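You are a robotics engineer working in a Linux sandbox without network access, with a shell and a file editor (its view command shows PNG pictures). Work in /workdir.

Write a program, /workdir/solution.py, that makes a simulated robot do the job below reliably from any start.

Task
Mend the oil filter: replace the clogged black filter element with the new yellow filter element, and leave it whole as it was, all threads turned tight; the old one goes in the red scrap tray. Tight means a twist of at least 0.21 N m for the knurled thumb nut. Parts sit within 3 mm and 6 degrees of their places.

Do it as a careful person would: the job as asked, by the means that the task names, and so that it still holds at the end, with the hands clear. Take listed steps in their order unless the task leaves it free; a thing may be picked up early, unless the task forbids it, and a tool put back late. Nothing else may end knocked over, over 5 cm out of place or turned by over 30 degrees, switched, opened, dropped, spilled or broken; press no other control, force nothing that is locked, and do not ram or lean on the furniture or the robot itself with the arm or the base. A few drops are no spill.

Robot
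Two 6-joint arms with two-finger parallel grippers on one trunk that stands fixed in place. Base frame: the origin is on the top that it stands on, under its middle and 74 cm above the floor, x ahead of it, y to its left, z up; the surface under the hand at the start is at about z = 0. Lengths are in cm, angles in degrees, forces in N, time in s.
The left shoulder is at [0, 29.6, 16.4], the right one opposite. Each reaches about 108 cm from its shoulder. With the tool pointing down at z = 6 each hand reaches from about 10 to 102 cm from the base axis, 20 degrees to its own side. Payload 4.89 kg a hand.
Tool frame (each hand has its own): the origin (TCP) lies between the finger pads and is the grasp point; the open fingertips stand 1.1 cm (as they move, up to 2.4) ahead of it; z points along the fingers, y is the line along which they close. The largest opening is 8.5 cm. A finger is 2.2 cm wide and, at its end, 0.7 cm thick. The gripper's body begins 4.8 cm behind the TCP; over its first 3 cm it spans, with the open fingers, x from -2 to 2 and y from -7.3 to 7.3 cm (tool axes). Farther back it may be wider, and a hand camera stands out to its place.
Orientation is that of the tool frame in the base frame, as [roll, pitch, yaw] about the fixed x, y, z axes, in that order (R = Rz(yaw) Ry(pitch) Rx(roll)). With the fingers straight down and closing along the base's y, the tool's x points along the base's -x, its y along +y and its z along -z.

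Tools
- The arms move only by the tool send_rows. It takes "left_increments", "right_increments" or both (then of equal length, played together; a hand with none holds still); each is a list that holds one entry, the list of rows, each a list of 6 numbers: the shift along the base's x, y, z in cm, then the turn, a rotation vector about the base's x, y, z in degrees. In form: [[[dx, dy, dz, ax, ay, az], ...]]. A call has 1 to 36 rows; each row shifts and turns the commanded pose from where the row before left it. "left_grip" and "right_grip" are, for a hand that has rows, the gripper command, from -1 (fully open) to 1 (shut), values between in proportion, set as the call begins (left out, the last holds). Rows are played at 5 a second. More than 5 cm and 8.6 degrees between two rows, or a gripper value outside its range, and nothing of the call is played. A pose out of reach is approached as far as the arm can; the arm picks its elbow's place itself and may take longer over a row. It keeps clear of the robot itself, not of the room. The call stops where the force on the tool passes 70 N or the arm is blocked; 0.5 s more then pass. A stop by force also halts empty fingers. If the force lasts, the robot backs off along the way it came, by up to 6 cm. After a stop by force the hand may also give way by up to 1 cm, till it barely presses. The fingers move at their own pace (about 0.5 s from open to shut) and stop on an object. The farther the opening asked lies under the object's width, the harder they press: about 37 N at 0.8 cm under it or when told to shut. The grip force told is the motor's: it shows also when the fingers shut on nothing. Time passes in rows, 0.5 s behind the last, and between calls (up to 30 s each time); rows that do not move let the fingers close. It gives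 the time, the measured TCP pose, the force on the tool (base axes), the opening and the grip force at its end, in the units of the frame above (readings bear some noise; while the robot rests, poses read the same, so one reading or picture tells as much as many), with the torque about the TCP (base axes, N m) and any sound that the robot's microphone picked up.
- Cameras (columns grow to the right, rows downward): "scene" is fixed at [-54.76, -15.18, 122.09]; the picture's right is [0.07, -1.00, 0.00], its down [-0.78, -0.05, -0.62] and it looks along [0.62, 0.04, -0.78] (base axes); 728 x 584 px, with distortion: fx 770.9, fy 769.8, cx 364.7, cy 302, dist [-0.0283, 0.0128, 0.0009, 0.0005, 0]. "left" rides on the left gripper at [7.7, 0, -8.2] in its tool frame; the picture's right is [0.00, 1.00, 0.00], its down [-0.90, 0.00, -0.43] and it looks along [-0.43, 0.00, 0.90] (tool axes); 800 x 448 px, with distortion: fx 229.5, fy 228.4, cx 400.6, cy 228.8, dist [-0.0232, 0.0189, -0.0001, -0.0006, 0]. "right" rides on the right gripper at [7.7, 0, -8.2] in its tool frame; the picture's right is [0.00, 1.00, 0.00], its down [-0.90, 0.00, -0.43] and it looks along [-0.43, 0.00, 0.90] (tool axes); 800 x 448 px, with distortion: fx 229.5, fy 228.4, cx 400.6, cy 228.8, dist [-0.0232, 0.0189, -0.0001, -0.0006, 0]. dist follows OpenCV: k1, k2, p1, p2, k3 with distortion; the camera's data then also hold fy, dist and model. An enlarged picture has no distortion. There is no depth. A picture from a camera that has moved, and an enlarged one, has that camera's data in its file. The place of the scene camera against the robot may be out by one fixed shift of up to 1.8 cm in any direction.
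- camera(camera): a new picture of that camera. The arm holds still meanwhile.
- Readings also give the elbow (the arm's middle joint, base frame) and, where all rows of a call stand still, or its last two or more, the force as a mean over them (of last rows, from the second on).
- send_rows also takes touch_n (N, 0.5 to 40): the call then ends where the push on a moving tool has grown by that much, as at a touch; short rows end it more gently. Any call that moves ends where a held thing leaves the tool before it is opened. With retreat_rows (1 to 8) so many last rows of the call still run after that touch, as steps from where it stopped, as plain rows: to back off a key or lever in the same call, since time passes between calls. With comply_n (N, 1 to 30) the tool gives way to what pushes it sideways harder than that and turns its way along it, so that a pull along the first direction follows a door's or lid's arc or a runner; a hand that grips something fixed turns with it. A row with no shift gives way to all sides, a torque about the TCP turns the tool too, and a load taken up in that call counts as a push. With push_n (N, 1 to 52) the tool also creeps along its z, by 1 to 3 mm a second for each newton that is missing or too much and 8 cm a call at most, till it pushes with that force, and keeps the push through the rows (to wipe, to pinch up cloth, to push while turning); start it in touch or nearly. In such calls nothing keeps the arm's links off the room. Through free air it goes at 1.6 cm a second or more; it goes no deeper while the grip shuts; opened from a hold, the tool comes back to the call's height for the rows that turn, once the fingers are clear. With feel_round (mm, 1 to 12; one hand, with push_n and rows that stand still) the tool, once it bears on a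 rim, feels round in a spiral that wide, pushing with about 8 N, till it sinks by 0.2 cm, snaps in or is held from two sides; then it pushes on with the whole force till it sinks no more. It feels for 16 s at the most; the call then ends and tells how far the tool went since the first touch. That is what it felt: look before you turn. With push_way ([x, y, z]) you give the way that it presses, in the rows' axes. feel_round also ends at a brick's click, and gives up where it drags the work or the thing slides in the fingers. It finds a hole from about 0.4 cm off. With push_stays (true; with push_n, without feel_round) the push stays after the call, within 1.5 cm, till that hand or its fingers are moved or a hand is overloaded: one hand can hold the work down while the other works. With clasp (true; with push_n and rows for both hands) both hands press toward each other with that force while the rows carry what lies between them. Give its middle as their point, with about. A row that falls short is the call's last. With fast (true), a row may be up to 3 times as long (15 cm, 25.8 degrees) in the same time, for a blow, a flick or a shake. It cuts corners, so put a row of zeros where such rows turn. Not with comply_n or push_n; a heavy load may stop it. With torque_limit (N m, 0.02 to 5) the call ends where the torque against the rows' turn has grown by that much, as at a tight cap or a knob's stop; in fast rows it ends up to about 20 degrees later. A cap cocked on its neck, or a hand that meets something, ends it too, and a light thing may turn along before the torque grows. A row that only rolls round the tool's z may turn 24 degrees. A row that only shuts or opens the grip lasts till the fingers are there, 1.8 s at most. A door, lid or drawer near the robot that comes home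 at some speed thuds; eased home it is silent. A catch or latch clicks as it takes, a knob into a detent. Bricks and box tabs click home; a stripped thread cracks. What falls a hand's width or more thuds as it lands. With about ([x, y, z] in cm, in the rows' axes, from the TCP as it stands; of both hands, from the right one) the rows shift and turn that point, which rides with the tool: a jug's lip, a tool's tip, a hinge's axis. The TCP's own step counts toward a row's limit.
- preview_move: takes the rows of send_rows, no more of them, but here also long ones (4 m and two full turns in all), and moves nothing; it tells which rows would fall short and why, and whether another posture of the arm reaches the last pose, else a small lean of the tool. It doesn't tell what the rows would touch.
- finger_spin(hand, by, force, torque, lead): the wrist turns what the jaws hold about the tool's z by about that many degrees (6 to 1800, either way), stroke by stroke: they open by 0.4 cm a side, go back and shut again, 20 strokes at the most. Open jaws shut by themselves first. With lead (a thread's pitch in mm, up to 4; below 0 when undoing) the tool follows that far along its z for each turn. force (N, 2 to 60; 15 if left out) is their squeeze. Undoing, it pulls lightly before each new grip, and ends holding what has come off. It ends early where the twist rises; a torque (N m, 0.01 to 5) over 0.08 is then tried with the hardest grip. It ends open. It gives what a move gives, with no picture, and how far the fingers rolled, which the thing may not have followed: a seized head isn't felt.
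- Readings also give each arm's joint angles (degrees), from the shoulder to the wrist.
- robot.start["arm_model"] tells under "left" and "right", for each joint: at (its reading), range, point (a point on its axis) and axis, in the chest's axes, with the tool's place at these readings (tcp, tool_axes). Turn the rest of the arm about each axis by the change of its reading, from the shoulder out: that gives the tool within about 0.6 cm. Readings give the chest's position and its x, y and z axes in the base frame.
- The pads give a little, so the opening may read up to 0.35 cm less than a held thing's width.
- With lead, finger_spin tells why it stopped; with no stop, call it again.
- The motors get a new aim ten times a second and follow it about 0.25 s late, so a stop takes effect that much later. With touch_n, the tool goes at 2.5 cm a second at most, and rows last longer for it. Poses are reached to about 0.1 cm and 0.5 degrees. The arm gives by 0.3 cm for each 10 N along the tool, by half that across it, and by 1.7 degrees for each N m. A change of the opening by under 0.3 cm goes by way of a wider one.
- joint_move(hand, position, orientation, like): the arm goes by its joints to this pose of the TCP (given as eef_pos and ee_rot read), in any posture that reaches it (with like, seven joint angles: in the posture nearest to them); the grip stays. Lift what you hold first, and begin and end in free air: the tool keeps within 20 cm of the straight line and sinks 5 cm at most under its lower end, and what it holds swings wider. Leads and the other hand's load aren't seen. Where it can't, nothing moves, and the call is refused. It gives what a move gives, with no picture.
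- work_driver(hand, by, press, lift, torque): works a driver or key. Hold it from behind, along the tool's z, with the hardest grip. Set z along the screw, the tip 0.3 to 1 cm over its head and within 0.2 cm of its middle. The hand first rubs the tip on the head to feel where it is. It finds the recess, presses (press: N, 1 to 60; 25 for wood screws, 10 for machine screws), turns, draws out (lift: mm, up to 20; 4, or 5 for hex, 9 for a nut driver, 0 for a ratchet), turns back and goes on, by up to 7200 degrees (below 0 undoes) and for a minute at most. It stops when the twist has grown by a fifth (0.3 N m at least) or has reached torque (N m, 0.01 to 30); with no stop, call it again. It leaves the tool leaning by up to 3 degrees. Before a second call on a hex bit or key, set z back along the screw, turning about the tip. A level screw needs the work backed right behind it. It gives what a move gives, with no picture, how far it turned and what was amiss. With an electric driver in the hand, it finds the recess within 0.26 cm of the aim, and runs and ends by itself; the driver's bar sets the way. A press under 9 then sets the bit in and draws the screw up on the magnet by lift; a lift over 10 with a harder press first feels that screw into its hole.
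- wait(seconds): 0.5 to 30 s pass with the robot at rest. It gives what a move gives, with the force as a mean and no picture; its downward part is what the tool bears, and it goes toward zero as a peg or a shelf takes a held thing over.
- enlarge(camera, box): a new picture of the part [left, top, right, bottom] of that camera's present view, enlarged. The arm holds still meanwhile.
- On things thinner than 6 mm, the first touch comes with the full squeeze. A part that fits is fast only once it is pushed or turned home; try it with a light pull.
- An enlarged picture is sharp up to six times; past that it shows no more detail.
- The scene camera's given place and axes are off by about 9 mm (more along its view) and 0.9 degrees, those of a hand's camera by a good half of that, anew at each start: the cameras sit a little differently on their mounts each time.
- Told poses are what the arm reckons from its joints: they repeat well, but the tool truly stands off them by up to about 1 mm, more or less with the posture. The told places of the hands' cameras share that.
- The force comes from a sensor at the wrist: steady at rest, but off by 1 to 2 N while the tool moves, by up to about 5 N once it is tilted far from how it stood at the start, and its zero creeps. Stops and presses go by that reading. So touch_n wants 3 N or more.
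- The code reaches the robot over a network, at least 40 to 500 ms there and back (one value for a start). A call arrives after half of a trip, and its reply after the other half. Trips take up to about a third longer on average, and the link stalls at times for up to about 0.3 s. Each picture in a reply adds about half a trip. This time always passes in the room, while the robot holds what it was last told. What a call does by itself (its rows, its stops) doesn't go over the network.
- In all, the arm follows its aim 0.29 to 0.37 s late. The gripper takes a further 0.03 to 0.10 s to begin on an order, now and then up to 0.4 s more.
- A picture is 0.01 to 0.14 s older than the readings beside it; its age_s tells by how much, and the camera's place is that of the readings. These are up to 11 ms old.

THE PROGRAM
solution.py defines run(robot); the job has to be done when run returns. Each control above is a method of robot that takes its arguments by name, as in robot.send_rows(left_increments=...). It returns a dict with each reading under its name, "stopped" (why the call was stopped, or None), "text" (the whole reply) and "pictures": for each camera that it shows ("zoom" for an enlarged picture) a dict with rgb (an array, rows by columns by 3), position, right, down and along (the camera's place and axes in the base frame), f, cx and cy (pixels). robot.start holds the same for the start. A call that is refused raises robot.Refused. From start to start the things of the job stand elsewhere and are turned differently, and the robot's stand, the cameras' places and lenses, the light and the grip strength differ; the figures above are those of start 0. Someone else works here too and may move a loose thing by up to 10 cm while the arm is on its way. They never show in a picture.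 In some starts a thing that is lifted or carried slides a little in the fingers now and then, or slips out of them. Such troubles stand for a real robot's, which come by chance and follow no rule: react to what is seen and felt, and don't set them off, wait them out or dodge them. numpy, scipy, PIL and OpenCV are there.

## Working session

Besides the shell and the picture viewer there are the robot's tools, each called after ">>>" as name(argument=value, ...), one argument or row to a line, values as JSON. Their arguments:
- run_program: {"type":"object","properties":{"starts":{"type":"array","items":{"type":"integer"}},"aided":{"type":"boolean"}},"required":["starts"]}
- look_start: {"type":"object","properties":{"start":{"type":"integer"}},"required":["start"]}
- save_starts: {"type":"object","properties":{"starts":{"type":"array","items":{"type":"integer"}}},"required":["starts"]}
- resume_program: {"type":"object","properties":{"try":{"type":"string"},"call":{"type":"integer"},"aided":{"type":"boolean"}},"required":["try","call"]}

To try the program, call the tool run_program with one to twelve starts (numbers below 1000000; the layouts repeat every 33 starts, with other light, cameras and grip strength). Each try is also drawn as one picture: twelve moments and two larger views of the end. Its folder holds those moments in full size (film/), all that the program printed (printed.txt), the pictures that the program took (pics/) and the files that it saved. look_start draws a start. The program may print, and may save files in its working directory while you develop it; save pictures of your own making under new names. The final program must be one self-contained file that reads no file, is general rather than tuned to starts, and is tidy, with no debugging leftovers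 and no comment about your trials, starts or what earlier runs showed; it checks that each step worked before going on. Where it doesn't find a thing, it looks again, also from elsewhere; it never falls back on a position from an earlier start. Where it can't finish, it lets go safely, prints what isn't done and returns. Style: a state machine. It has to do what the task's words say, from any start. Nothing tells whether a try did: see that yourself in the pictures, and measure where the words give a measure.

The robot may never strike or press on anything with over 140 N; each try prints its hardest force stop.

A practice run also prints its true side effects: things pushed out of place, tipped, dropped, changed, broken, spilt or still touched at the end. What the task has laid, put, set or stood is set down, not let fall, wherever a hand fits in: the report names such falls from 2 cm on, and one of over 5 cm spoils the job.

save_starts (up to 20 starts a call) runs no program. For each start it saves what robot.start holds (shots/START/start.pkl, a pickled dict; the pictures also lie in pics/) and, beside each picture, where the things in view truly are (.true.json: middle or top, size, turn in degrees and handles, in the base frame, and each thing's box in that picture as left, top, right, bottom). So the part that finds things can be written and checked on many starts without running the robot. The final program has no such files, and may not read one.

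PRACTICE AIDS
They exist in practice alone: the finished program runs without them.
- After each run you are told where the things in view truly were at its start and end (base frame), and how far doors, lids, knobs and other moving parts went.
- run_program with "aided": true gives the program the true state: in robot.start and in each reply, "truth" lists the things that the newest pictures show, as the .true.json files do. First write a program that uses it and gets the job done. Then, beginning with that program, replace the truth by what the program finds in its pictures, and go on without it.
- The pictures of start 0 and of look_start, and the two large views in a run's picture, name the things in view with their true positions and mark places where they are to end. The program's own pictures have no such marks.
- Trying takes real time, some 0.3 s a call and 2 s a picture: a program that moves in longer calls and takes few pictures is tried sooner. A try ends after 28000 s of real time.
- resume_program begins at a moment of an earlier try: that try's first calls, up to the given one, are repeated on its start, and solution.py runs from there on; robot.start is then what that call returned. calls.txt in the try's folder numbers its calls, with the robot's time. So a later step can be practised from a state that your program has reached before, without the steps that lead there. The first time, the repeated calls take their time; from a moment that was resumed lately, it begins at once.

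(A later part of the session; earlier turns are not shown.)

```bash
    def bring_in_reach(self, part):
        """If the part lies over, or too near the right arm's base, stand it somewhere better."""
        if part.upright() and self.stance(self.right, part.grips(LEANS[:1]), part.opening, part)[0] > ROOMY:
            return
        hand = max((self.right, self.left), key=lambda arm: self.stance(arm, part.grips(LEANS), part.opening, part)[0]
                   - 1.0 * (arm is self.right and part.upright()))
        if hand is self.right and part.upright():
            return
        self.pick_up(hand, part, LEANS)
        self.set_aside(hand)
        if part.place != TABLE or not part.upright():
            raise Trouble(f"the {part.name} does not stand where it was put")

    def pick_up(self, hand, part, leans):
        """Take a part off the table, looking at it again at each stage of the way down."""
        grips = part.grips(leans)
        grip = self.hover(hand, grips, part.opening, part, cost=0.04 * np.abs(grips[:, 4]) * part.upright())
        planned = part.pose
        hand.open(part.opening)
        for z in (max(part.height, 2 * part.radius * (not part.upright())) + 4.8, grip[2], grip[2]):
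            if not self.examine(hand, part) or apart(part.pose, planned) > 1.5:
                part.place = LOST
                raise Trouble(f"the {part.name} has been moved")
            hand.settle(np.r_[grip[:2] + (part.pose - planned)[:2], hand.aim[2], grip[3:]])
            if z < hand.aim[2] - 0.5 and hand.feel(z - hand.aim[2], 5, 1.0 if z == grip[2] else 3.0):
                raise Trouble(f"the fingers met something on the way to the {part.name}")
        self.grip(hand, part)
        hand.move(np.r_[hand.aim[:2], self.travel_height(hand, hand.aim), hand.aim[3:]])

    @staticmethod
    def grip(hand, part):
        hand.note_grasp(part.pose)
        if abs(hand.shut() - 2 * part.radius) > 0.45:
            part.place = LOST
            raise Trouble(f"the fingers did not close on the {part.name}")
        hand.grasp[1] = 0
        hand.load, part.place = part, HAND

    def lift_off(self, part):
        """Draw a part off the stud."""
        hand = self.right
        if part is self.nut:
            self.unscrew()
        else:
            part.pose[:2] = self.stud
            grip = self.hover(hand, part.grips(LEANS[:1]), part.opening, FILTER)
            hand.open(part.opening)
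            if not self.on_stud(hand, part):
                part.place = LOST
                raise Trouble(f"the {part.name} does not show on the filter")
            self.come_down(hand, np.r_[part.pose[:2] if part.pose[2] > part.seat + 0.5 else self.stud,
                                       max(part.pose[2] - 0.3, part.seat) + part.grip, grip[3:]])
            part.pose[:3] = hand.measured()[:3] - part.grip * UP
            self.grip(hand, part)
        if hand.feel(self.travel_height(hand, hand.aim) - hand.aim[2], 10, 1.0):
            raise Trouble(f"the {part.name} does not come off")

    @staticmethod
    def come_down(hand, goal):
        """Line the open hand up above goal and lower it there."""
        hand.settle(np.r_[goal[:2], hand.aim[2], goal[3:]])
        if hand.feel(goal[2] - hand.aim[2], 5, 1.0):
            raise Trouble("the fingers met something on the way down")

    def lower(self, hand, z, step=0.4):
        """Lower the load till it bears on something; returns how far its middle then is above z."""
        hand.feel(z - 0.7 - hand.load_pose()[2], 4, step)
        self.measure_grasp(hand)
        return hand.load_pose()[2] - z

    def let_go(self, hand, place):
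        """Leave the load where it is and rise clear of it."""
        part = hand.load
        part.place, part.pose = place, pose(hand.load_pose(), hand.load_pose()[2], 0)
        hand.open(part.opening)
        hand.move(np.r_[hand.aim[:2], TRAVEL_Z, hand.aim[3:]])

    def stand(self, hand, goal, floor, still_there=None):
        """Set the load down from above goal; still_there checks the floor once more from close by."""
        part = hand.load
        z = floor + part.height / 2
        self.measure_grasp(hand)
        hand.move(np.r_[hand.aim[:2], min(hand.aim[2], hand.pose_for(pose(goal, z + 8.5, 0))[2]),
                        goal[3], hand.pose_for(pose(goal, z, 0))[4:]])
        hand.feel(z + (3.2 if floor else 1.5) - hand.load_pose()[2], 5, 1.0)
        if still_there and not still_there():
            raise Trouble(f"the place for the {part.name} has changed")
        if self.lower(hand, z) > 0.9:
            self.taken_spots.append(hand.load_pose()[:2])
            raise Trouble(f"something is in the way of the {part.name}")
        self.let_go(hand, TABLE)
        part.pose[2] = z
        if not self.examine(hand, part):
            self.find(hand, part)

    def set_aside(self, hand):
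        """Stand the load on a free place of the table."""
        part = hand.load
        xy = self.free_spot(hand)
        goal = self.hover(hand, self.set_downs(hand, xy, part.height / 2), part.opening)
        if not hand.view().is_bare(xy, part.radius + 1.2):
            self.taken_spots.append(xy)
            raise Trouble(f"the place for the {part.name} is taken")
        self.stand(hand, goal, 0)

    def put_in_tray(self, hand):
        part, planned = hand.load, self.tray
        shifts = np.array([[x, y, 0] for x in (0, -2.2, 2.2) for y in (0, -3, 3)]) @ turn_of(planned).T
        goals = np.vstack([self.set_downs(hand, planned[:3] + shift, TRAY_FLOOR + part.height / 2)
                           for shift in shifts])
        goal = self.hover(hand, goals, part.opening, cost=np.repeat(0.2 * apart(shifts, (0, 0)), len(YAWS)))
        above = hand.aim
        self.find_tray(hand)
        if apart(self.tray, planned) > 1.5 or apart(hand.aim, above) > 0.5:
            raise Trouble("the scrap tray has been moved")
        self.stand(hand, goal, TRAY_FLOOR, lambda: TRAY_SHAPE.likeness(hand.view(), self.tray) > 0.65)

    def aim_at_stud(self, hand, nudge):
        """Hold the load upright just over the stud's tip, or where it is if that is lower."""
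        part = hand.load
        for _ in range(3):
            before = hand.load_pose()
            if not self.measure_grasp(hand) or not self.sits_well(hand):
                self.set_aside(hand)
                raise Trouble(f"the {part.name} sat badly in the fingers")
            z = min(hand.load_pose()[2], STUD_TIP + 0.7 + part.height / 2)
            goal = hand.pose_for(pose(self.stud + nudge, max(z, min(before[2], z + 0.5)), hand.aim[3]))
            if apart(goal, hand.measured()) < 0.06 and abs(goal[2] - hand.measured()[2]) < 0.4:
                break
            hand.settle(goal)

    def slide_on(self, part):
        """Bring a part down over the stud till it sits on its seat."""
        hand = self.right
        self.take(part)
        self.hover(hand, self.set_downs(hand, self.stud, part.seat), part.opening, FILTER)
        for nudge in ((0, 0), (0, 0), (0.13, 0), (-0.13, 0), (0, 0.13), (0, -0.13)):
            self.aim_at_stud(hand, np.array(nudge))
            short = self.lower(hand, part.seat)
            if short < 0.3:
                break
            hand.feel(0.8, 10)
        else:
            if self.lower(hand, part.seat) > 1.5:
                raise Trouble(f"the {part.name} does not go down over the stud")
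        self.let_go(hand, FILTER)

    def seated(self, part):
        """Whether the part sits on its seat, as the right hand sees it from above."""
        hand = self.right
        if apart(hand.aim, self.stud) > 1 or hand.aim[2] > TRAVEL_Z + 1:
            self.hover(hand, np.array([pose(self.stud, TRAVEL_Z, yaw) for yaw in YAWS]), hand.opening)
        if not self.on_stud(hand, part):
            self.find(hand, part)
        return part.place == FILTER and abs(part.pose[2] - part.seat) < 0.35

    def arc(self):
        """The widest range of yaws through which the right hand can turn the nut."""
        hand = self.right
        self.hover(hand, np.array([pose(self.stud, self.nut.seat + NUT_GRIP, yaw) for yaw in YAWS]),
                   NUT_OPENING, FILTER)
        yaws = hand.links.facing(hand.aim) + np.arange(-150.0, 151.0, 5.0)
        poses = np.array([pose(self.stud, self.nut.seat + NUT_GRIP, yaw) for yaw in yaws])
        obstacles = np.vstack([self.obstacles(FILTER), self.left.balls()])
        runs = ndimage.label(hand.links.clearance(poses, NUT_OPENING, obstacles) > 0.8)[0]
        free = yaws[runs == np.bincount(runs)[1:].argmax() + 1] if runs.any() else []
        if len(free) < 19:
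            raise Trouble("no room to turn the nut")
        return free[0], free[-1]

    def open_round_nut(self, yaw):
        """Bring the open fingers round the nut on the stud."""
        hand = self.right
        hand.open(NUT_OPENING)
        self.travel(hand, pose(self.stud, TRAVEL_Z, yaw))
        if not self.on_stud(hand, self.nut):
            self.nut.place = LOST
            raise Trouble("the thumb nut does not show on the filter")
        self.come_down(hand, pose(self.stud, max(self.nut.pose[2] - 0.1, self.nut.seat) + NUT_GRIP, yaw))

    def swing_to(self, yaw):
        """Let go of the nut and turn the open hand round it."""
        hand = self.right
        hand.open(NUT_OPENING)
        hand.follow(between(hand.aim, pose(self.stud, hand.aim[2], yaw), turn=22), still=2)

    def gauge_stud(self):
        """Grip the tight nut from two sides: that draws the hand onto the stud's axis.

        Returns close views of the nut between the fingers.
        """
        hand, (low, _) = self.right, self.arc()
        self.open_round_nut(low + 90)
        lines, views = [], []
        for yaw in (low + 90, low):
            hand.settle(pose(self.stud, hand.aim[2], yaw))
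            if abs(hand.shut() - 2 * self.nut.radius) > 0.45:
                raise Trouble("the fingers did not close on the thumb nut")
            closing = axes_of(hand.measured())[:2, 1]
            lines.append(np.r_[closing, closing @ hand.measured()[:2]])
            views.append(hand.close_view(NUT_SHAPE, self.nut.pose))
            hand.open(NUT_OPENING)
        self.stud = np.linalg.solve(np.array(lines)[:, :2], np.array(lines)[:, 2])
        hand.move(np.r_[hand.aim[:2], TRAVEL_Z, hand.aim[3:]])
        return views

    def thread_holds(self, free_force):
        """Pull lightly at the nut in the fingers; free_force is what the hand reads with no pull."""
        hand = self.right
        level = hand.aim
        hand.follow([raised(level, 0.3)], still=3)
        pull = free_force - hand.read("ft_force")[2]
        if pull > PULL_FORCE:
            hand.follow([level])
        return pull > PULL_FORCE

    def unscrew(self):
        """Turn the nut off, stroke by stroke, and end holding it."""
        hand, (low, high) = self.right, self.arc()
        self.open_round_nut(low)
        hand.rest()
        for _ in range(int(3000 / (high - low)) + 1):
            free_force = hand.read("ft_force")[2]
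            end = hand.aim + (0, 0, LEAD * (high - low), high - low, 0, 0)
            hand.follow(between(hand.aim, end, turn=20), opening=0, pause=5)
            if not self.thread_holds(free_force):
                self.nut.pose[:3] = hand.measured()[:3] - NUT_GRIP * UP
                self.grip(hand, self.nut)
                return
            self.swing_to(low)
        raise Trouble("the thumb nut has not come off")

    def set_nut_on_stud(self, yaw):
        """Bring the nut down on the stud's tip and keep hold of it; returns the force that the free hand reads."""
        hand = self.right
        self.travel(hand, pose(self.stud, TRAVEL_Z, yaw))
        self.aim_at_stud(hand, np.zeros(2))
        if abs(hand.grasp[3]) > 3 or hand.grasp[2] < -self.nut.grip - 0.7:
            self.set_aside(hand)
            raise Trouble("the thumb nut sat badly in the fingers")
        hand.rest()
        free_force = hand.read("ft_force")[2]
        if abs(self.lower(hand, STUD_TIP - 0.3 + self.nut.height / 2, step=0.2)) > 0.5:
            raise Trouble("the thumb nut has missed the stud")
        hand.move(raised(hand.aim, -0.1))
        return free_force

    def screw_down(self):
        """Turn the nut on, stroke by stroke, till it meets the housing."""
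        hand, nut = self.right, self.nut
        if nut.place == LOST:
            self.find(hand, nut)
        if nut.place != FILTER:
            self.take(nut)
        low, high = self.arc()
        if hand.load:
            free_force = self.set_nut_on_stud(high)
        else:
            self.open_round_nut(high)
            hand.rest()
            free_force = hand.read("ft_force")[2]
            hand.shut()
        caught, turned_by = False, 0.0
        while turned_by < 3400:
            end = hand.aim - (0, 0, LEAD * (high - low), high - low, 0, 0)
            end[2] = max(end[2], nut.seat + NUT_GRIP - 0.4)
            stopped = hand.play(between(hand.aim, end, turn=20), torque_limit=SEAT_TORQUE, still=2)
            if stopped and "torque" not in stopped:
                raise Trouble(f"the right arm stopped: {stopped}")
            nut.place, hand.load = FILTER, None
            if stopped:
                return (low + high) / 2 + 40
            turned_by += high - low
            if not caught:
                level = hand.aim
                caught = self.thread_holds(free_force)
                if not caught and turned_by > 1000:
                    nut.pose[:3] = hand.measured()[:3] - NUT_GRIP * UP
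                    self.grip(hand, nut)
                    raise Trouble("the thumb nut has not caught its thread")
                hand.follow([level])
            self.swing_to(high)
            free_force = hand.read("ft_force")[2]
            hand.shut()
        raise Trouble("the thumb nut has not come to its seat")

    def tighten(self, yaw):
        """Turn the seated nut on in small steps till the wrist reads enough twist."""
        hand = self.right
        self.swing_to(yaw)
        hand.move(pose(self.stud, self.nut.seat + NUT_GRIP - 0.2, yaw))
        zero = hand.twist()
        hand.shut()
        twists = [0.0]
        while min(twists[-2:]) < TIGHT_TORQUE and len(twists) < 20:
            hand.follow([hand.aim - (0, 0, 0, 4, 0, 0)], still=2)
            twists.append(hand.twist() - zero)
        hand.open(NUT_OPENING)
        hand.move(np.r_[hand.aim[:2], TRAVEL_Z, hand.aim[3:]])
        if sorted(twists)[-2] < TIGHT_TORQUE - 0.04:
            raise Trouble("the thumb nut has not come tight")
E
cat > src/70_job.py <<'E'


class Job(Fitter):
    """The state machine: each state does one step, checks it and names the next state.

    A state that meets trouble is entered again, and picks up from where things then are.
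    """

    TRIES = 10

    def look_round(self):
        for hand in (self.left, self.right):
            if hand.aim[2] < LOOKOUT_Z:
                hand.move(np.r_[hand.aim[:2], LOOKOUT_Z, hand.aim[3:]])
        self.survey()
        return self.learn_left_camera

    def learn_left_camera(self):
        self.stud = self.learn_camera(self.left, self.views_round_nut(self.left), 1.0)
        self.nut.pose[:2] = self.stud
        return self.get_element_ready

    def get_element_ready(self):
        for hand in (self.left, self.right):
            if hand.load:
                self.set_aside(hand)
        if self.new.place == LOST:
            self.find(self.busy_hand(), self.new)
        self.bring_in_reach(self.new)
        return self.learn_right_camera

    def learn_right_camera(self):
        views = self.views_round_nut(self.right)
        self.stud = self.learn_camera(self.right, views, 1.0)
        self.learn_camera(self.right, views + self.gauge_stud(), 0.04)
        return self.remove_nut

    def remove(self, part):
        if part.place == LOST:
            self.find(self.right, part)
        if part.place == FILTER:
            self.lift_off(part)
        if part.place == HAND:
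            self.set_aside(self.right)
        if part.place != TABLE:
            raise Trouble(f"the {part.name} is {part.place}")

    def remove_nut(self):
        self.remove(self.nut)
        return self.remove_housing

    def remove_housing(self):
        self.remove(self.housing)
        return self.scrap_old_element

    def scrap_old_element(self):
        if self.old.place == LOST:
            self.find(self.right, self.old)
        if not self.in_tray(self.old):
            self.take(self.old)
            self.put_in_tray(self.right)
        self.find_tray(self.right)
        if not self.in_tray(self.old):
            raise Trouble("the old element is not in the tray")
        return self.check_work if self.nut.place == FILTER else self.fit_new_element

    def fit(self, part):
        if part.place == LOST:
            self.find(self.busy_hand(), part)
        if part.place != FILTER or not self.seated(part):
            self.slide_on(part)
            if not self.seated(part):
                raise Trouble(f"the {part.name} does not sit on its seat")

    def fit_new_element(self):
        self.fit(self.new)
        return self.fit_housing

    def fit_housing(self):
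        self.fit(self.housing)
        return self.fit_nut

    def fit_nut(self):
        self.tighten(self.screw_down())
        if not self.seated(self.nut):
            self.remove(self.nut)
            raise Trouble("the thumb nut came tight above its seat")
        return self.check_work

    def check_work(self):
        hand = self.right
        self.hover(hand, np.array([pose(self.old.pose, TRAVEL_Z + 4, yaw) for yaw in YAWS]), hand.opening)
        if not self.examine(hand, self.old):
            self.find(hand, self.old)
        self.find_tray(hand)
        if not self.in_tray(self.old):
            return self.scrap_old_element
        self.park(hand, 45)
        return None

    def recover(self):
        """Get the hands up and clear again, with their loads if they still have them."""
        for hand in (self.right, self.left):
            if hand.resting is not None:
                continue
            hand.rest()
            part = hand.load
            if part and hand.read("grip_width") < 2 * part.radius - 0.8:
                part.place, part.pose, hand.load = LOST, hand.load_pose(), None
            if not hand.load and hand.read("gripper_force") > 5:
                hand.open(max(hand.read("grip_width") + 1.6, part.opening if part else 0))
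            rise = self.travel_height(hand, hand.aim) - hand.aim[2]
            if rise > 0.3 and hand.feel(rise, 10, 1.0) and hand.load:
                self.let_go(hand, FILTER if apart(hand.aim, self.stud) < 2 else LOST)

    def give_up(self, state):
        """Leave things safe, and say what is not done."""
        for hand in (self.right, self.left):
            for _ in range(3):
                if hand.load:
                    self.attempt(lambda: self.set_aside(hand))
        print(f"Not done: stopped at the step '{state.__name__.replace('_', ' ')}'.")
        for part in self.parts:
            print(f"The {part.name} is {part.place}.")

    def attempt(self, action):
        """Run an action; returns whether it went through, and its result."""
        try:
            return True, action()
        except (Trouble, self.right.robot.Refused) as trouble:
            print(f"Trouble: {trouble}.")
        try:
            self.recover()
        except (Trouble, self.right.robot.Refused) as trouble:
            print(f"Trouble while getting clear: {trouble}.")
        return False, None

    def run(self):
        state, entered = self.look_round, Counter()
        while state:
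            entered[state] += 1
            if entered[state] > self.TRIES:
                self.give_up(state)
                return
            went_through, following = self.attempt(state)
            if went_through:
                state = following
        print("Done: the new element is in, the nut is tight and the old element is in the tray.")


def run(robot):
    Job(robot).run()
E
python3 - <<'E'
s=open('/workdir/src/10_body.py').read()
s=s.replace('import cv2\n','from collections import Counter\n\nimport cv2\n').replace("from scipy.spatial.distance","from scipy.sparse.csgraph import connected_components\nfrom scipy.spatial.distance")
open('/workdir/src/10_body.py','w').write(s)
s=open('/workdir/src/20_hand.py').read()
s=s.replace('''    def move(self, goal, step=3.0, **options):
        """A straight move that has to get there."""
        stopped = self.play(between(self.aim, goal, step), **options)
        if stopped:
            raise Trouble(f"the {self.name} arm stopped: {stopped}")
''','''    def follow(self, poses, **options):
        """Go through poses that have to be reached."""
        stopped = self.play(poses, **options)
        if stopped:
            raise Trouble(f"the {self.name} arm stopped: {stopped}")

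    def move(self, goal):
        self.follow(between(self.aim, goal, 3.0))
''')
s=s.replace('''    def route(self''','''    def twist(self):
        """The torque about the vertical, as a mean of fresh readings."""
        torques = []
        for _ in range(3):
            self.rest()
            torques.append(self.read("ft_torque")[2])
        return float(np.mean(torques))

    def route(self''')
open('/workdir/src/20_hand.py','w').write(s)
E
cat > dev/spy.py <<'E'


# ---- development wrapper (not part of the final program) ----
import json, functools, time, traceback, sys
np.set_printoptions(precision=2,suppress=True,linewidth=200)
LOG=[]; DET=open('detail.txt','w'); _p=print; STACK=[]
class Spy:
    def __init__(s,robot): s.r=robot; s.start=robot.start; s.Refused=robot.Refused; s.truth=robot.start.get("truth"); s.last=robot.start; s.n=0
    def __getattr__(s,n):
        f=getattr(s.r,n)
        def g(**k):
            r=f(**k); s.n+=1
            if "truth" in r: s.truth=r["truth"]
            if "time_s" in r: s.last=r
            if r.get("pictures"):
                LOG.append(dict(tag="/".join(STACK[-3:]),cam=k["camera"],kind=n,truth=s.truth,read={a:b for a,b in s.last.items() if a.endswith(("pos","rot","width"))},mount=getattr(JOB,k["camera"]).mount.tolist(),white=getattr(JOB,k["camera"]).white.tolist()))
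            if "time_s" in r:
                h='left' if 'left_increments' in k else 'right'
                extra=[l for l in r["text"].split("\n") if not l.startswith(("left_","right_","chest","time_s","left joints","right joints","head pan"))]
                if extra: D("   !",str(extra)[:230],r[h+'_eef_pos'],r[h+'_ft_force'],r[h+'_grip_width'])
            return r
        return g
def D(*a): _p(f"{SPY.n:3} {SPY.last['time_s']:6.1f}"," "*len(STACK),*a,file=DET); DET.flush()
def print(*a):
    D("PRINT",*a); _p(SPY.n,*a)
def truth_of(part):
    for t in SPY.truth or []:
        if {'thumb nut':'nut','housing':'hous','old element':'black','new element':'yellow'}[part.name] in t['name']: return np.array(t['centre']),t['tilt']
def show(a): return a.name if hasattr(a,'name') else a.__name__ if hasattr(a,'__name__') else np.round(a,2) if isinstance(a,(np.ndarray,float)) and np.size(a)<8 else '.' if isinstance(a,(np.ndarray,list,View)) else tuple(show(b) for b in a) if isinstance(a,tuple) else a
def traced(cls,name,after=None,quiet=False):
    f=getattr(cls,name)
    @functools.wraps(f)
    def g(self,*a,**k):
        if not quiet: D(name,*[show(x) for x in a])
        STACK.append(name+" "+" ".join(x.name for x in a if isinstance(x,Part))); t=time.process_time()
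        try: r=f(self,*a,**k)
        finally: STACK.pop()
        if quiet or after: D(name if quiet else " ->",*([show(x) for x in a if hasattr(x,'name')] if quiet else []),show(r),*(after(self,r,*a) if after else ()),f"[{time.process_time()-t:.1f}s]" if time.process_time()-t>1.5 else "")
        return r
    setattr(cls,name,g)
LASTQ={}
for nm in('support','likeness'):
    def mk(nm):
        f=getattr(Shape,nm)
        def g(self,v,p):
            r=f(self,v,p); LASTQ.setdefault(nm,[]).append(round(float(r),2)); return r
        setattr(Shape,nm,g)
    mk(nm)
def q():
    r=f"sup {max(LASTQ.get('support',[0]))} lik {max(LASTQ.get('likeness',[0]))}"; LASTQ.clear(); return r
def err(part,p):
    t=truth_of(part); return ("ERR",p[:3]-t[0],t[1]) if t and p is not None else ()
for n in "look_round learn_left_camera get_element_ready learn_right_camera remove_nut remove_housing scrap_old_element fit_new_element fit_housing fit_nut check_work recover pick_up lift_off set_aside put_in_tray slide_on unscrew screw_down tighten find set_nut_on_stud".split(): traced(Job,n)
traced(Job,'examine',lambda s,r,h,p,*a:(p.pose,q(),*err(p,p.pose)),True)
traced(Job,'measure_grasp',lambda s,r,h:(h.grasp,h.load_pose()[:3],q(),*err(h.load,h.load_pose())),True)
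traced(Job,'hover',lambda s,r,h,*a:("clr",round(float(h.links.clearance(r,h.opening,s.obstacles(a[2] if len(a)>2 else None))[0]),1),s.other(h).resting),True)
traced(Job,'survey',lambda s,r:(s.stud,s.new.pose,s.tray,len(s.scenery),q()))
traced(Job,'find_tray',lambda s,r,h:(s.tray,q()),True)
traced(Job,'learn_camera',lambda s,r,h,*a:(h.mount,h.white,q()),True)
traced(Job,'gauge_stud',lambda s,r:(s.stud,),True)
traced(Job,'thread_holds',lambda s,r,f:(f,s.right.read('ft_force'),s.right.measured()[2]),True)
traced(Job,'free_spot',None,True); traced(Job,'arc',None,True); traced(Job,'lower',lambda s,r,h,*a:(h.read('ft_force'),q()),True)
traced(Hand,'twist',None,True); traced(View,'is_bare',None,True)
def run(robot):
    global SPY,JOB
    SPY=Spy(robot); JOB=Job(SPY)
    try: JOB.run()
    except Exception: D(traceback.format_exc()); raise
    finally: json.dump(LOG,open("log.json","w"))
E
cat > dev/build.sh <<'E'
#!/bin/sh
cd /workdir; cat src/[1-7]0_*.py > solution.py; [ "$1" = dev ] && cat dev/spy.py >> solution.py; python3 -c "import ast;ast.parse(open('/workdir/solution.py').read())"; wc -l solution.py
E
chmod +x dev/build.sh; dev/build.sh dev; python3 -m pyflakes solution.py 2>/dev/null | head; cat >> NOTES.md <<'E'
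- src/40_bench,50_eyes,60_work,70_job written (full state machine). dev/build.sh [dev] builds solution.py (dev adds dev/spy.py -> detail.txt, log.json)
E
```

```text
1523 solution.py
```

>>> run_program(
  starts=[133,134],
  aided=true,
)

```text
start 133: the program ran to its end; ended at 450 s after 292 calls; force stops 0; side effects: none; picture: runs/016_start133/film.png
truly, at the start (base frame, cm): yellow filter element middle [25.8, -25.1, 2.9], turned -117.0 degrees; blue filter housing middle [26.0, -10.0, 8.1], turned -90.0 degrees; knurled thumb nut middle [26.0, -10.0, 12.8], turned -90.0 degrees; red scrap tray top [21.9, 14.4, 0.4], turned -92.0 degrees; leaflet middle [56.1, -12.8, 13.3], turned -84.0 degrees
truly, at the end (base frame, cm): yellow filter element middle [26.1, -10.0, 7.1], turned -117.0 degrees; blue filter housing middle [26.1, -10.0, 8.1], turned -95.0 degrees; knurled thumb nut middle [39.8, -16.3, 0.9], turned 75.0 degrees; clogged black filter element middle [21.8, 14.2, 3.3], turned -90.0 degrees; red scrap tray top [21.9, 14.4, 0.4], turned -92.0 degrees; red scrap tray middle [21.9, 14.4, 1.4], turned -92.0 degrees; leaflet middle [56.1, -12.8, 13.3], turned -84.0 degrees
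282 Trouble: no room for the right hand.
283 Trouble: no room for the right hand.
284 Trouble: no room for the right hand.
285 Trouble: no room for the right hand.
286 Trouble: no room for the right hand.
287 Trouble: no room for the right hand.
288 Trouble: no room for the right hand.
289 Trouble: no room for the right hand.
290 Trouble: no room for the right hand.
291 Trouble: no room for the right hand.
292 Not done: stopped at the step 'fit nut'.
292 The thumb nut is on the table.
292 The housing is on the filter.
292 The old element is on the table.
292 The new element is on the filter.

start 134: the program ran to its end; ended at 827 s after 475 calls; force stops 0; side effects: none; picture: runs/016_start134/film.png
truly, at the start (base frame, cm): yellow filter element middle [6.6, -21.1, 2.9], turned 73.0 degrees; blue filter housing middle [11.0, 0.0, 8.1], turned -90.0 degrees; knurled thumb nut middle [11.0, 0.0, 12.8], turned -90.0 degrees; leaflet middle [35.4, -13.0, 13.3], turned -87.0 degrees
truly, at the end (base frame, cm): yellow filter element middle [11.0, -0.1, 7.1], turned -122.0 degrees; blue filter housing middle [11.0, 0.1, 8.1], turned -73.0 degrees; knurled thumb nut middle [2.5, -11.7, 0.9], turned -91.0 degrees; clogged black filter element middle [9.4, 17.4, 3.3], turned 15.0 degrees; red scrap tray top [9.1, 17.5, 0.4], turned -70.0 degrees; leaflet middle [35.4, -13.0, 13.3], turned -87.0 degrees; red scrap tray middle [9.1, 17.5, 1.4], turned -70.0 degrees
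122 Trouble: the place for the thumb nut is taken.
316 Trouble: the thumb nut has been moved.
333 Trouble: the thumb nut has been moved.
350 Trouble: the thumb nut has been moved.
367 Trouble: the thumb nut has been moved.
385 Trouble: the thumb nut has been moved.
403 Trouble: the thumb nut has been moved.
421 Trouble: the thumb nut has been moved.
439 Trouble: the thumb nut has been moved.
457 Trouble: the thumb nut has been moved.
474 Trouble: the thumb nut has been moved.
475 Not done: stopped at the step 'fit nut'.
475 The thumb nut is not found.
475 The housing is on the filter.
475 The old element is on the table.
475 The new element is on the filter.
```

```bash
cd /workdir && ls && wc -l src/* dev/* && cat dev/build.sh && cat src/10_body.py
```

```text
dev
pics
runs
shots
solution.py
src
start0
     177 src/10_body.py
     170 src/20_hand.py
     287 src/30_see.py
     163 src/40_bench.py
     169 src/50_eyes.py
     336 src/60_work.py
     152 src/70_job.py
     476 dev/a.png
     188 dev/aided1.py
   17829 dev/b.png
       2 dev/build.sh
      27 dev/colours.py
      15 dev/data.py
      31 dev/eval1.py
      29 dev/eval2.py
      23 dev/eval3.py
      39 dev/lib0.py
   12883 dev/m0.png
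   12581 dev/m12.png
   12952 dev/m18.png
   14438 dev/m24.png
   12329 dev/m30.png
   12427 dev/m6.png
      14 dev/mont.py
       1 dev/mounts.pkl
      42 dev/probe.py
      48 dev/profile1.py
      69 dev/spy.py
     137 dev/survey1.py
       9 dev/t1.py
      20 dev/t_reach.py
      23 dev/tri.py
   98086 total
#!/bin/sh
cd /workdir; cat src/[1-7]0_*.py > solution.py; [ "$1" = dev ] && cat dev/spy.py >> solution.py; python3 -c "import ast;ast.parse(open('/workdir/solution.py').read())"; wc -l solution.py
"""Replace the element of the oil filter.

The right hand undoes the thumb nut, lifts the housing, scraps the old element,
fits the new one and closes the filter again.  The left hand fetches whatever
lies too near the right arm's base.  Lengths are in cm, angles in degrees.
A pose is [x, y, z, yaw, pitch, roll]; with all angles zero the fingers point
down and close along y, and the hand's camera stands out toward -x.
"""
from collections import Counter

import cv2
import numpy as np
from scipy import ndimage
from scipy.optimize import least_squares
from scipy.sparse.csgraph import connected_components
from scipy.spatial.distance import cdist
from scipy.spatial.transform import Rotation

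UP = np.array([0.0, 0.0, 1.0])
HAND_DOWN = np.diag([-1.0, 1.0, -1.0])

# The robot.
SHOULDER_Z, UPPER_ARM, FOREARM, WRIST, TOOL = 16.4, 42.5, 39.2, 10.0, 24.2
UPPER_OFFSET, FORE_OFFSET, WRIST_OFFSET = 13.8, 0.7, 13.4
WRIST_RANGE = 168.0
ARM_MARGIN = 2.4
FULL_OPEN = 8.5
FINGER_TIP = 2.4


class Trouble(Exception):
    """A step did not work out; the job looks again and goes on from there."""


def unit(v):
    return v / np.linalg.norm(v, axis=-1, keepdims=True)


def wrap(angle):
    return (angle + 180.0) % 360.0 - 180.0


def pose(xy, z, yaw, pitch=0.0, roll=0.0):
    return np.array([xy[0], xy[1], z, yaw, pitch, roll], float)


def raised(p, dz):
    return p + np.array([0, 0, dz, 0, 0, 0])


def axes_of(p):
    """The tool's axes (as columns) at one pose or many."""
    return Rotation.from_euler("ZYX", np.asarray(p)[..., 3:], degrees=True).as_matrix() @ HAND_DOWN


def turn_of(p):
    """The turn that takes a thing from upright to pose p."""
    return axes_of(p) @ HAND_DOWN


def angles_of(axes):
    return Rotation.from_matrix(axes @ HAND_DOWN).as_euler("ZYX", degrees=True)


def between(a, b, step=2.0, turn=8.0):
    """Poses from a (left out) to b, no farther apart than step and turn."""
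    count = max(1, np.linalg.norm(b[:3] - a[:3]) / step, np.linalg.norm(b[3:] - a[3:]) / turn)
    return np.linspace(a, b, int(np.ceil(count)) + 1)[1:]


def apart(a, b):
    """How far two places are from each other, seen from above."""
    return np.linalg.norm(np.asarray(a)[..., :2] - np.asarray(b)[..., :2], axis=-1)


def chain(a, b, radius, count):
    """Balls (x, y, z, radius) in a row from a to b."""
    centres = np.moveaxis(np.linspace(np.asarray(a, float), np.asarray(b, float), count), 0, -2)
    return np.concatenate([centres, np.full(centres.shape[:-1] + (1,), radius)], -1)


def gap(balls, others):
    """Least distance between each set of balls (n, m, 4) and the balls others (k, 4)."""
    if not len(others):
        return np.full(len(balls), np.inf)
    flat = balls.reshape(-1, 4)
    nearest = (cdist(flat[:, :3], others[:, :3]) - others[:, 3]).min(1) - flat[:, 3]
    return nearest.reshape(len(balls), -1).min(1)


MAST = np.vstack([chain([-1.2, 0, 11.6], [-15, 0, 75], 2.3, 28),
                  chain([-9, -1.4, 11], [4.2, -1.4, 11], 1.5, 8),
                  chain([-9, 1.4, 11], [4.2, 1.4, 11], 1.5, 8),
                  chain([0, 0, 1], [-1, 0, 6], 5.0, 3),
                  chain([-14, -2.5, 84], [-14, 2.5, 84], 7.0, 3)])


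def gripper_balls(opening):
    """The gripper and its camera as balls in the tool frame."""
    half = opening / 2
    balls = [chain([0, -half - 1.1, -6.3], [0, half + 1.1, -6.3], 2.0, 6),
             chain([0, 0, -10.5], [0, 0, -TOOL - 2], 4.0, 7),
             chain([8.0, 0, -9.0], [5.0, 0, -12.0], 2.2, 3)]
    for side in (-1, 1):
        balls.append(chain([0, side * (half + 0.3), 1.2], [0, side * (half + 0.8), -3.6], 1.2, 4))
    return np.vstack(balls)


class Linkage:
    """Where the links of one arm lie for given poses of its tool."""

    def __init__(self, base, side):
        self.base = np.array([base[0], base[1], SHOULDER_Z])
        self.side = side

    def facing(self, p):
        """The direction in which the arm faces for the pose or poses p."""
        wrist = p[..., :3] - TOOL * axes_of(p)[..., 2] - self.base
        sine = WRIST_OFFSET / np.maximum(np.hypot(wrist[..., 0], wrist[..., 1]), WRIST_OFFSET)
        bearing = wrap(np.degrees(np.arctan2(wrist[..., 1], wrist[..., 0])) - 60 * self.side) + 60 * self.side
        return bearing - self.side * np.degrees(np.arcsin(sine))

    def unwound(self, p):
        """The same pose, with the yaw that the wrist's joint can reach."""
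        p = np.array(p, float)
        facing = self.facing(p)
        p[..., 3] = facing + wrap(p[..., 3] - facing)
        return p

    def rest_pose(self, facing):
        """Folded up high over its own base, above the way of the other arm."""
        ahead = np.array([np.cos(np.radians(facing)), np.sin(np.radians(facing)), 0])
        return pose(self.base + 25 * ahead + self.side * WRIST_OFFSET * np.cross(UP, ahead), 64, facing)

    def balls(self, poses, opening):
        """Balls of the inner links, the forearm and the hand, and which poses are in reach."""
        axes = axes_of(poses)
        facing = self.facing(poses)
        ahead = np.stack([np.cos(np.radians(facing)), np.sin(np.radians(facing)), 0 * facing], -1)
        inward = self.side * np.cross(UP, ahead)
        wrist = poses[:, :3] - TOOL * axes[:, :, 2]
        link = unit(np.cross(axes[:, :, 2], self.side * inward))
        knee = wrist - WRIST * link
        out, high = ((knee - self.base) * ahead).sum(1), knee[:, 2] - SHOULDER_Z
        span = np.hypot(out, high)
        cosine = (UPPER_ARM ** 2 + span ** 2 - FOREARM ** 2) / (2 * UPPER_ARM * span)
        lean = np.arctan2(out, high) - np.arccos(np.clip(cosine, -1, 1))
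        elbow = self.base + UPPER_ARM * (np.sin(lean)[:, None] * ahead + np.cos(lean)[:, None] * UP)
        base = np.broadcast_to(self.base, elbow.shape)
        fore_end = knee - (WRIST_OFFSET - FORE_OFFSET) * inward
        inner = np.concatenate([
            chain(base - 17 * UP, base - 15 * UP, 7.7, 2), chain(base - 10 * UP, base + UP, 6.2, 4),
            chain(base, base + (UPPER_OFFSET + 1) * inward, 6.6, 6),
            chain(base + UPPER_OFFSET * inward, elbow + UPPER_OFFSET * inward, 5.2, 13)], 1)
        middle = np.concatenate([chain(elbow + (UPPER_OFFSET + 1) * inward, elbow, 6.6, 5),
                                 chain(elbow, fore_end, 4.5, 13)], 1)
        grip = gripper_balls(opening)
        grip = np.concatenate([poses[:, None, :3] + np.einsum("nij,mj->nmi", axes, grip[:, :3]),
                               np.broadcast_to(grip[:, 3:], (len(poses), len(grip), 1))], 2)
        hand = np.concatenate([chain(fore_end - 2 * inward, knee, 4.4, 5),
                               chain(knee - 2 * link, wrist, 4.4, 5), grip], 1)
        reach = ((span > 17) & (span < UPPER_ARM + FOREARM - 2) & (((wrist - self.base) * ahead).sum(1) > 8)
                 & (np.abs(poses[:, 3] - facing) < WRIST_RANGE))
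        return inner, middle, hand, reach

    def as_obstacle(self, p):
        """The whole arm at pose p, with the margin that the other arm keeps from it."""
        return np.concatenate(self.balls(p[None], FULL_OPEN)[:3], 1)[0] + [0, 0, 0, ARM_MARGIN]

    def clearance(self, poses, opening, obstacles):
        """For each pose, how far the arm keeps from the obstacles, the table and itself."""
        inner, middle, hand, reach = self.balls(np.atleast_2d(poses), opening)
        own = (np.linalg.norm(hand[:, :, None, :3] - inner[:, None, :, :3], axis=3)
               - hand[:, :, None, 3] - inner[:, None, :, 3]).min((1, 2))
        moving = np.concatenate([inner[:, 6:], middle, hand], 1)
        table = (moving[:, :-8, 2] - moving[:, :-8, 3]).min(1) + 1.0
        return np.where(reach, np.min([own, table, gap(moving, obstacles)], 0), -10.0)
```

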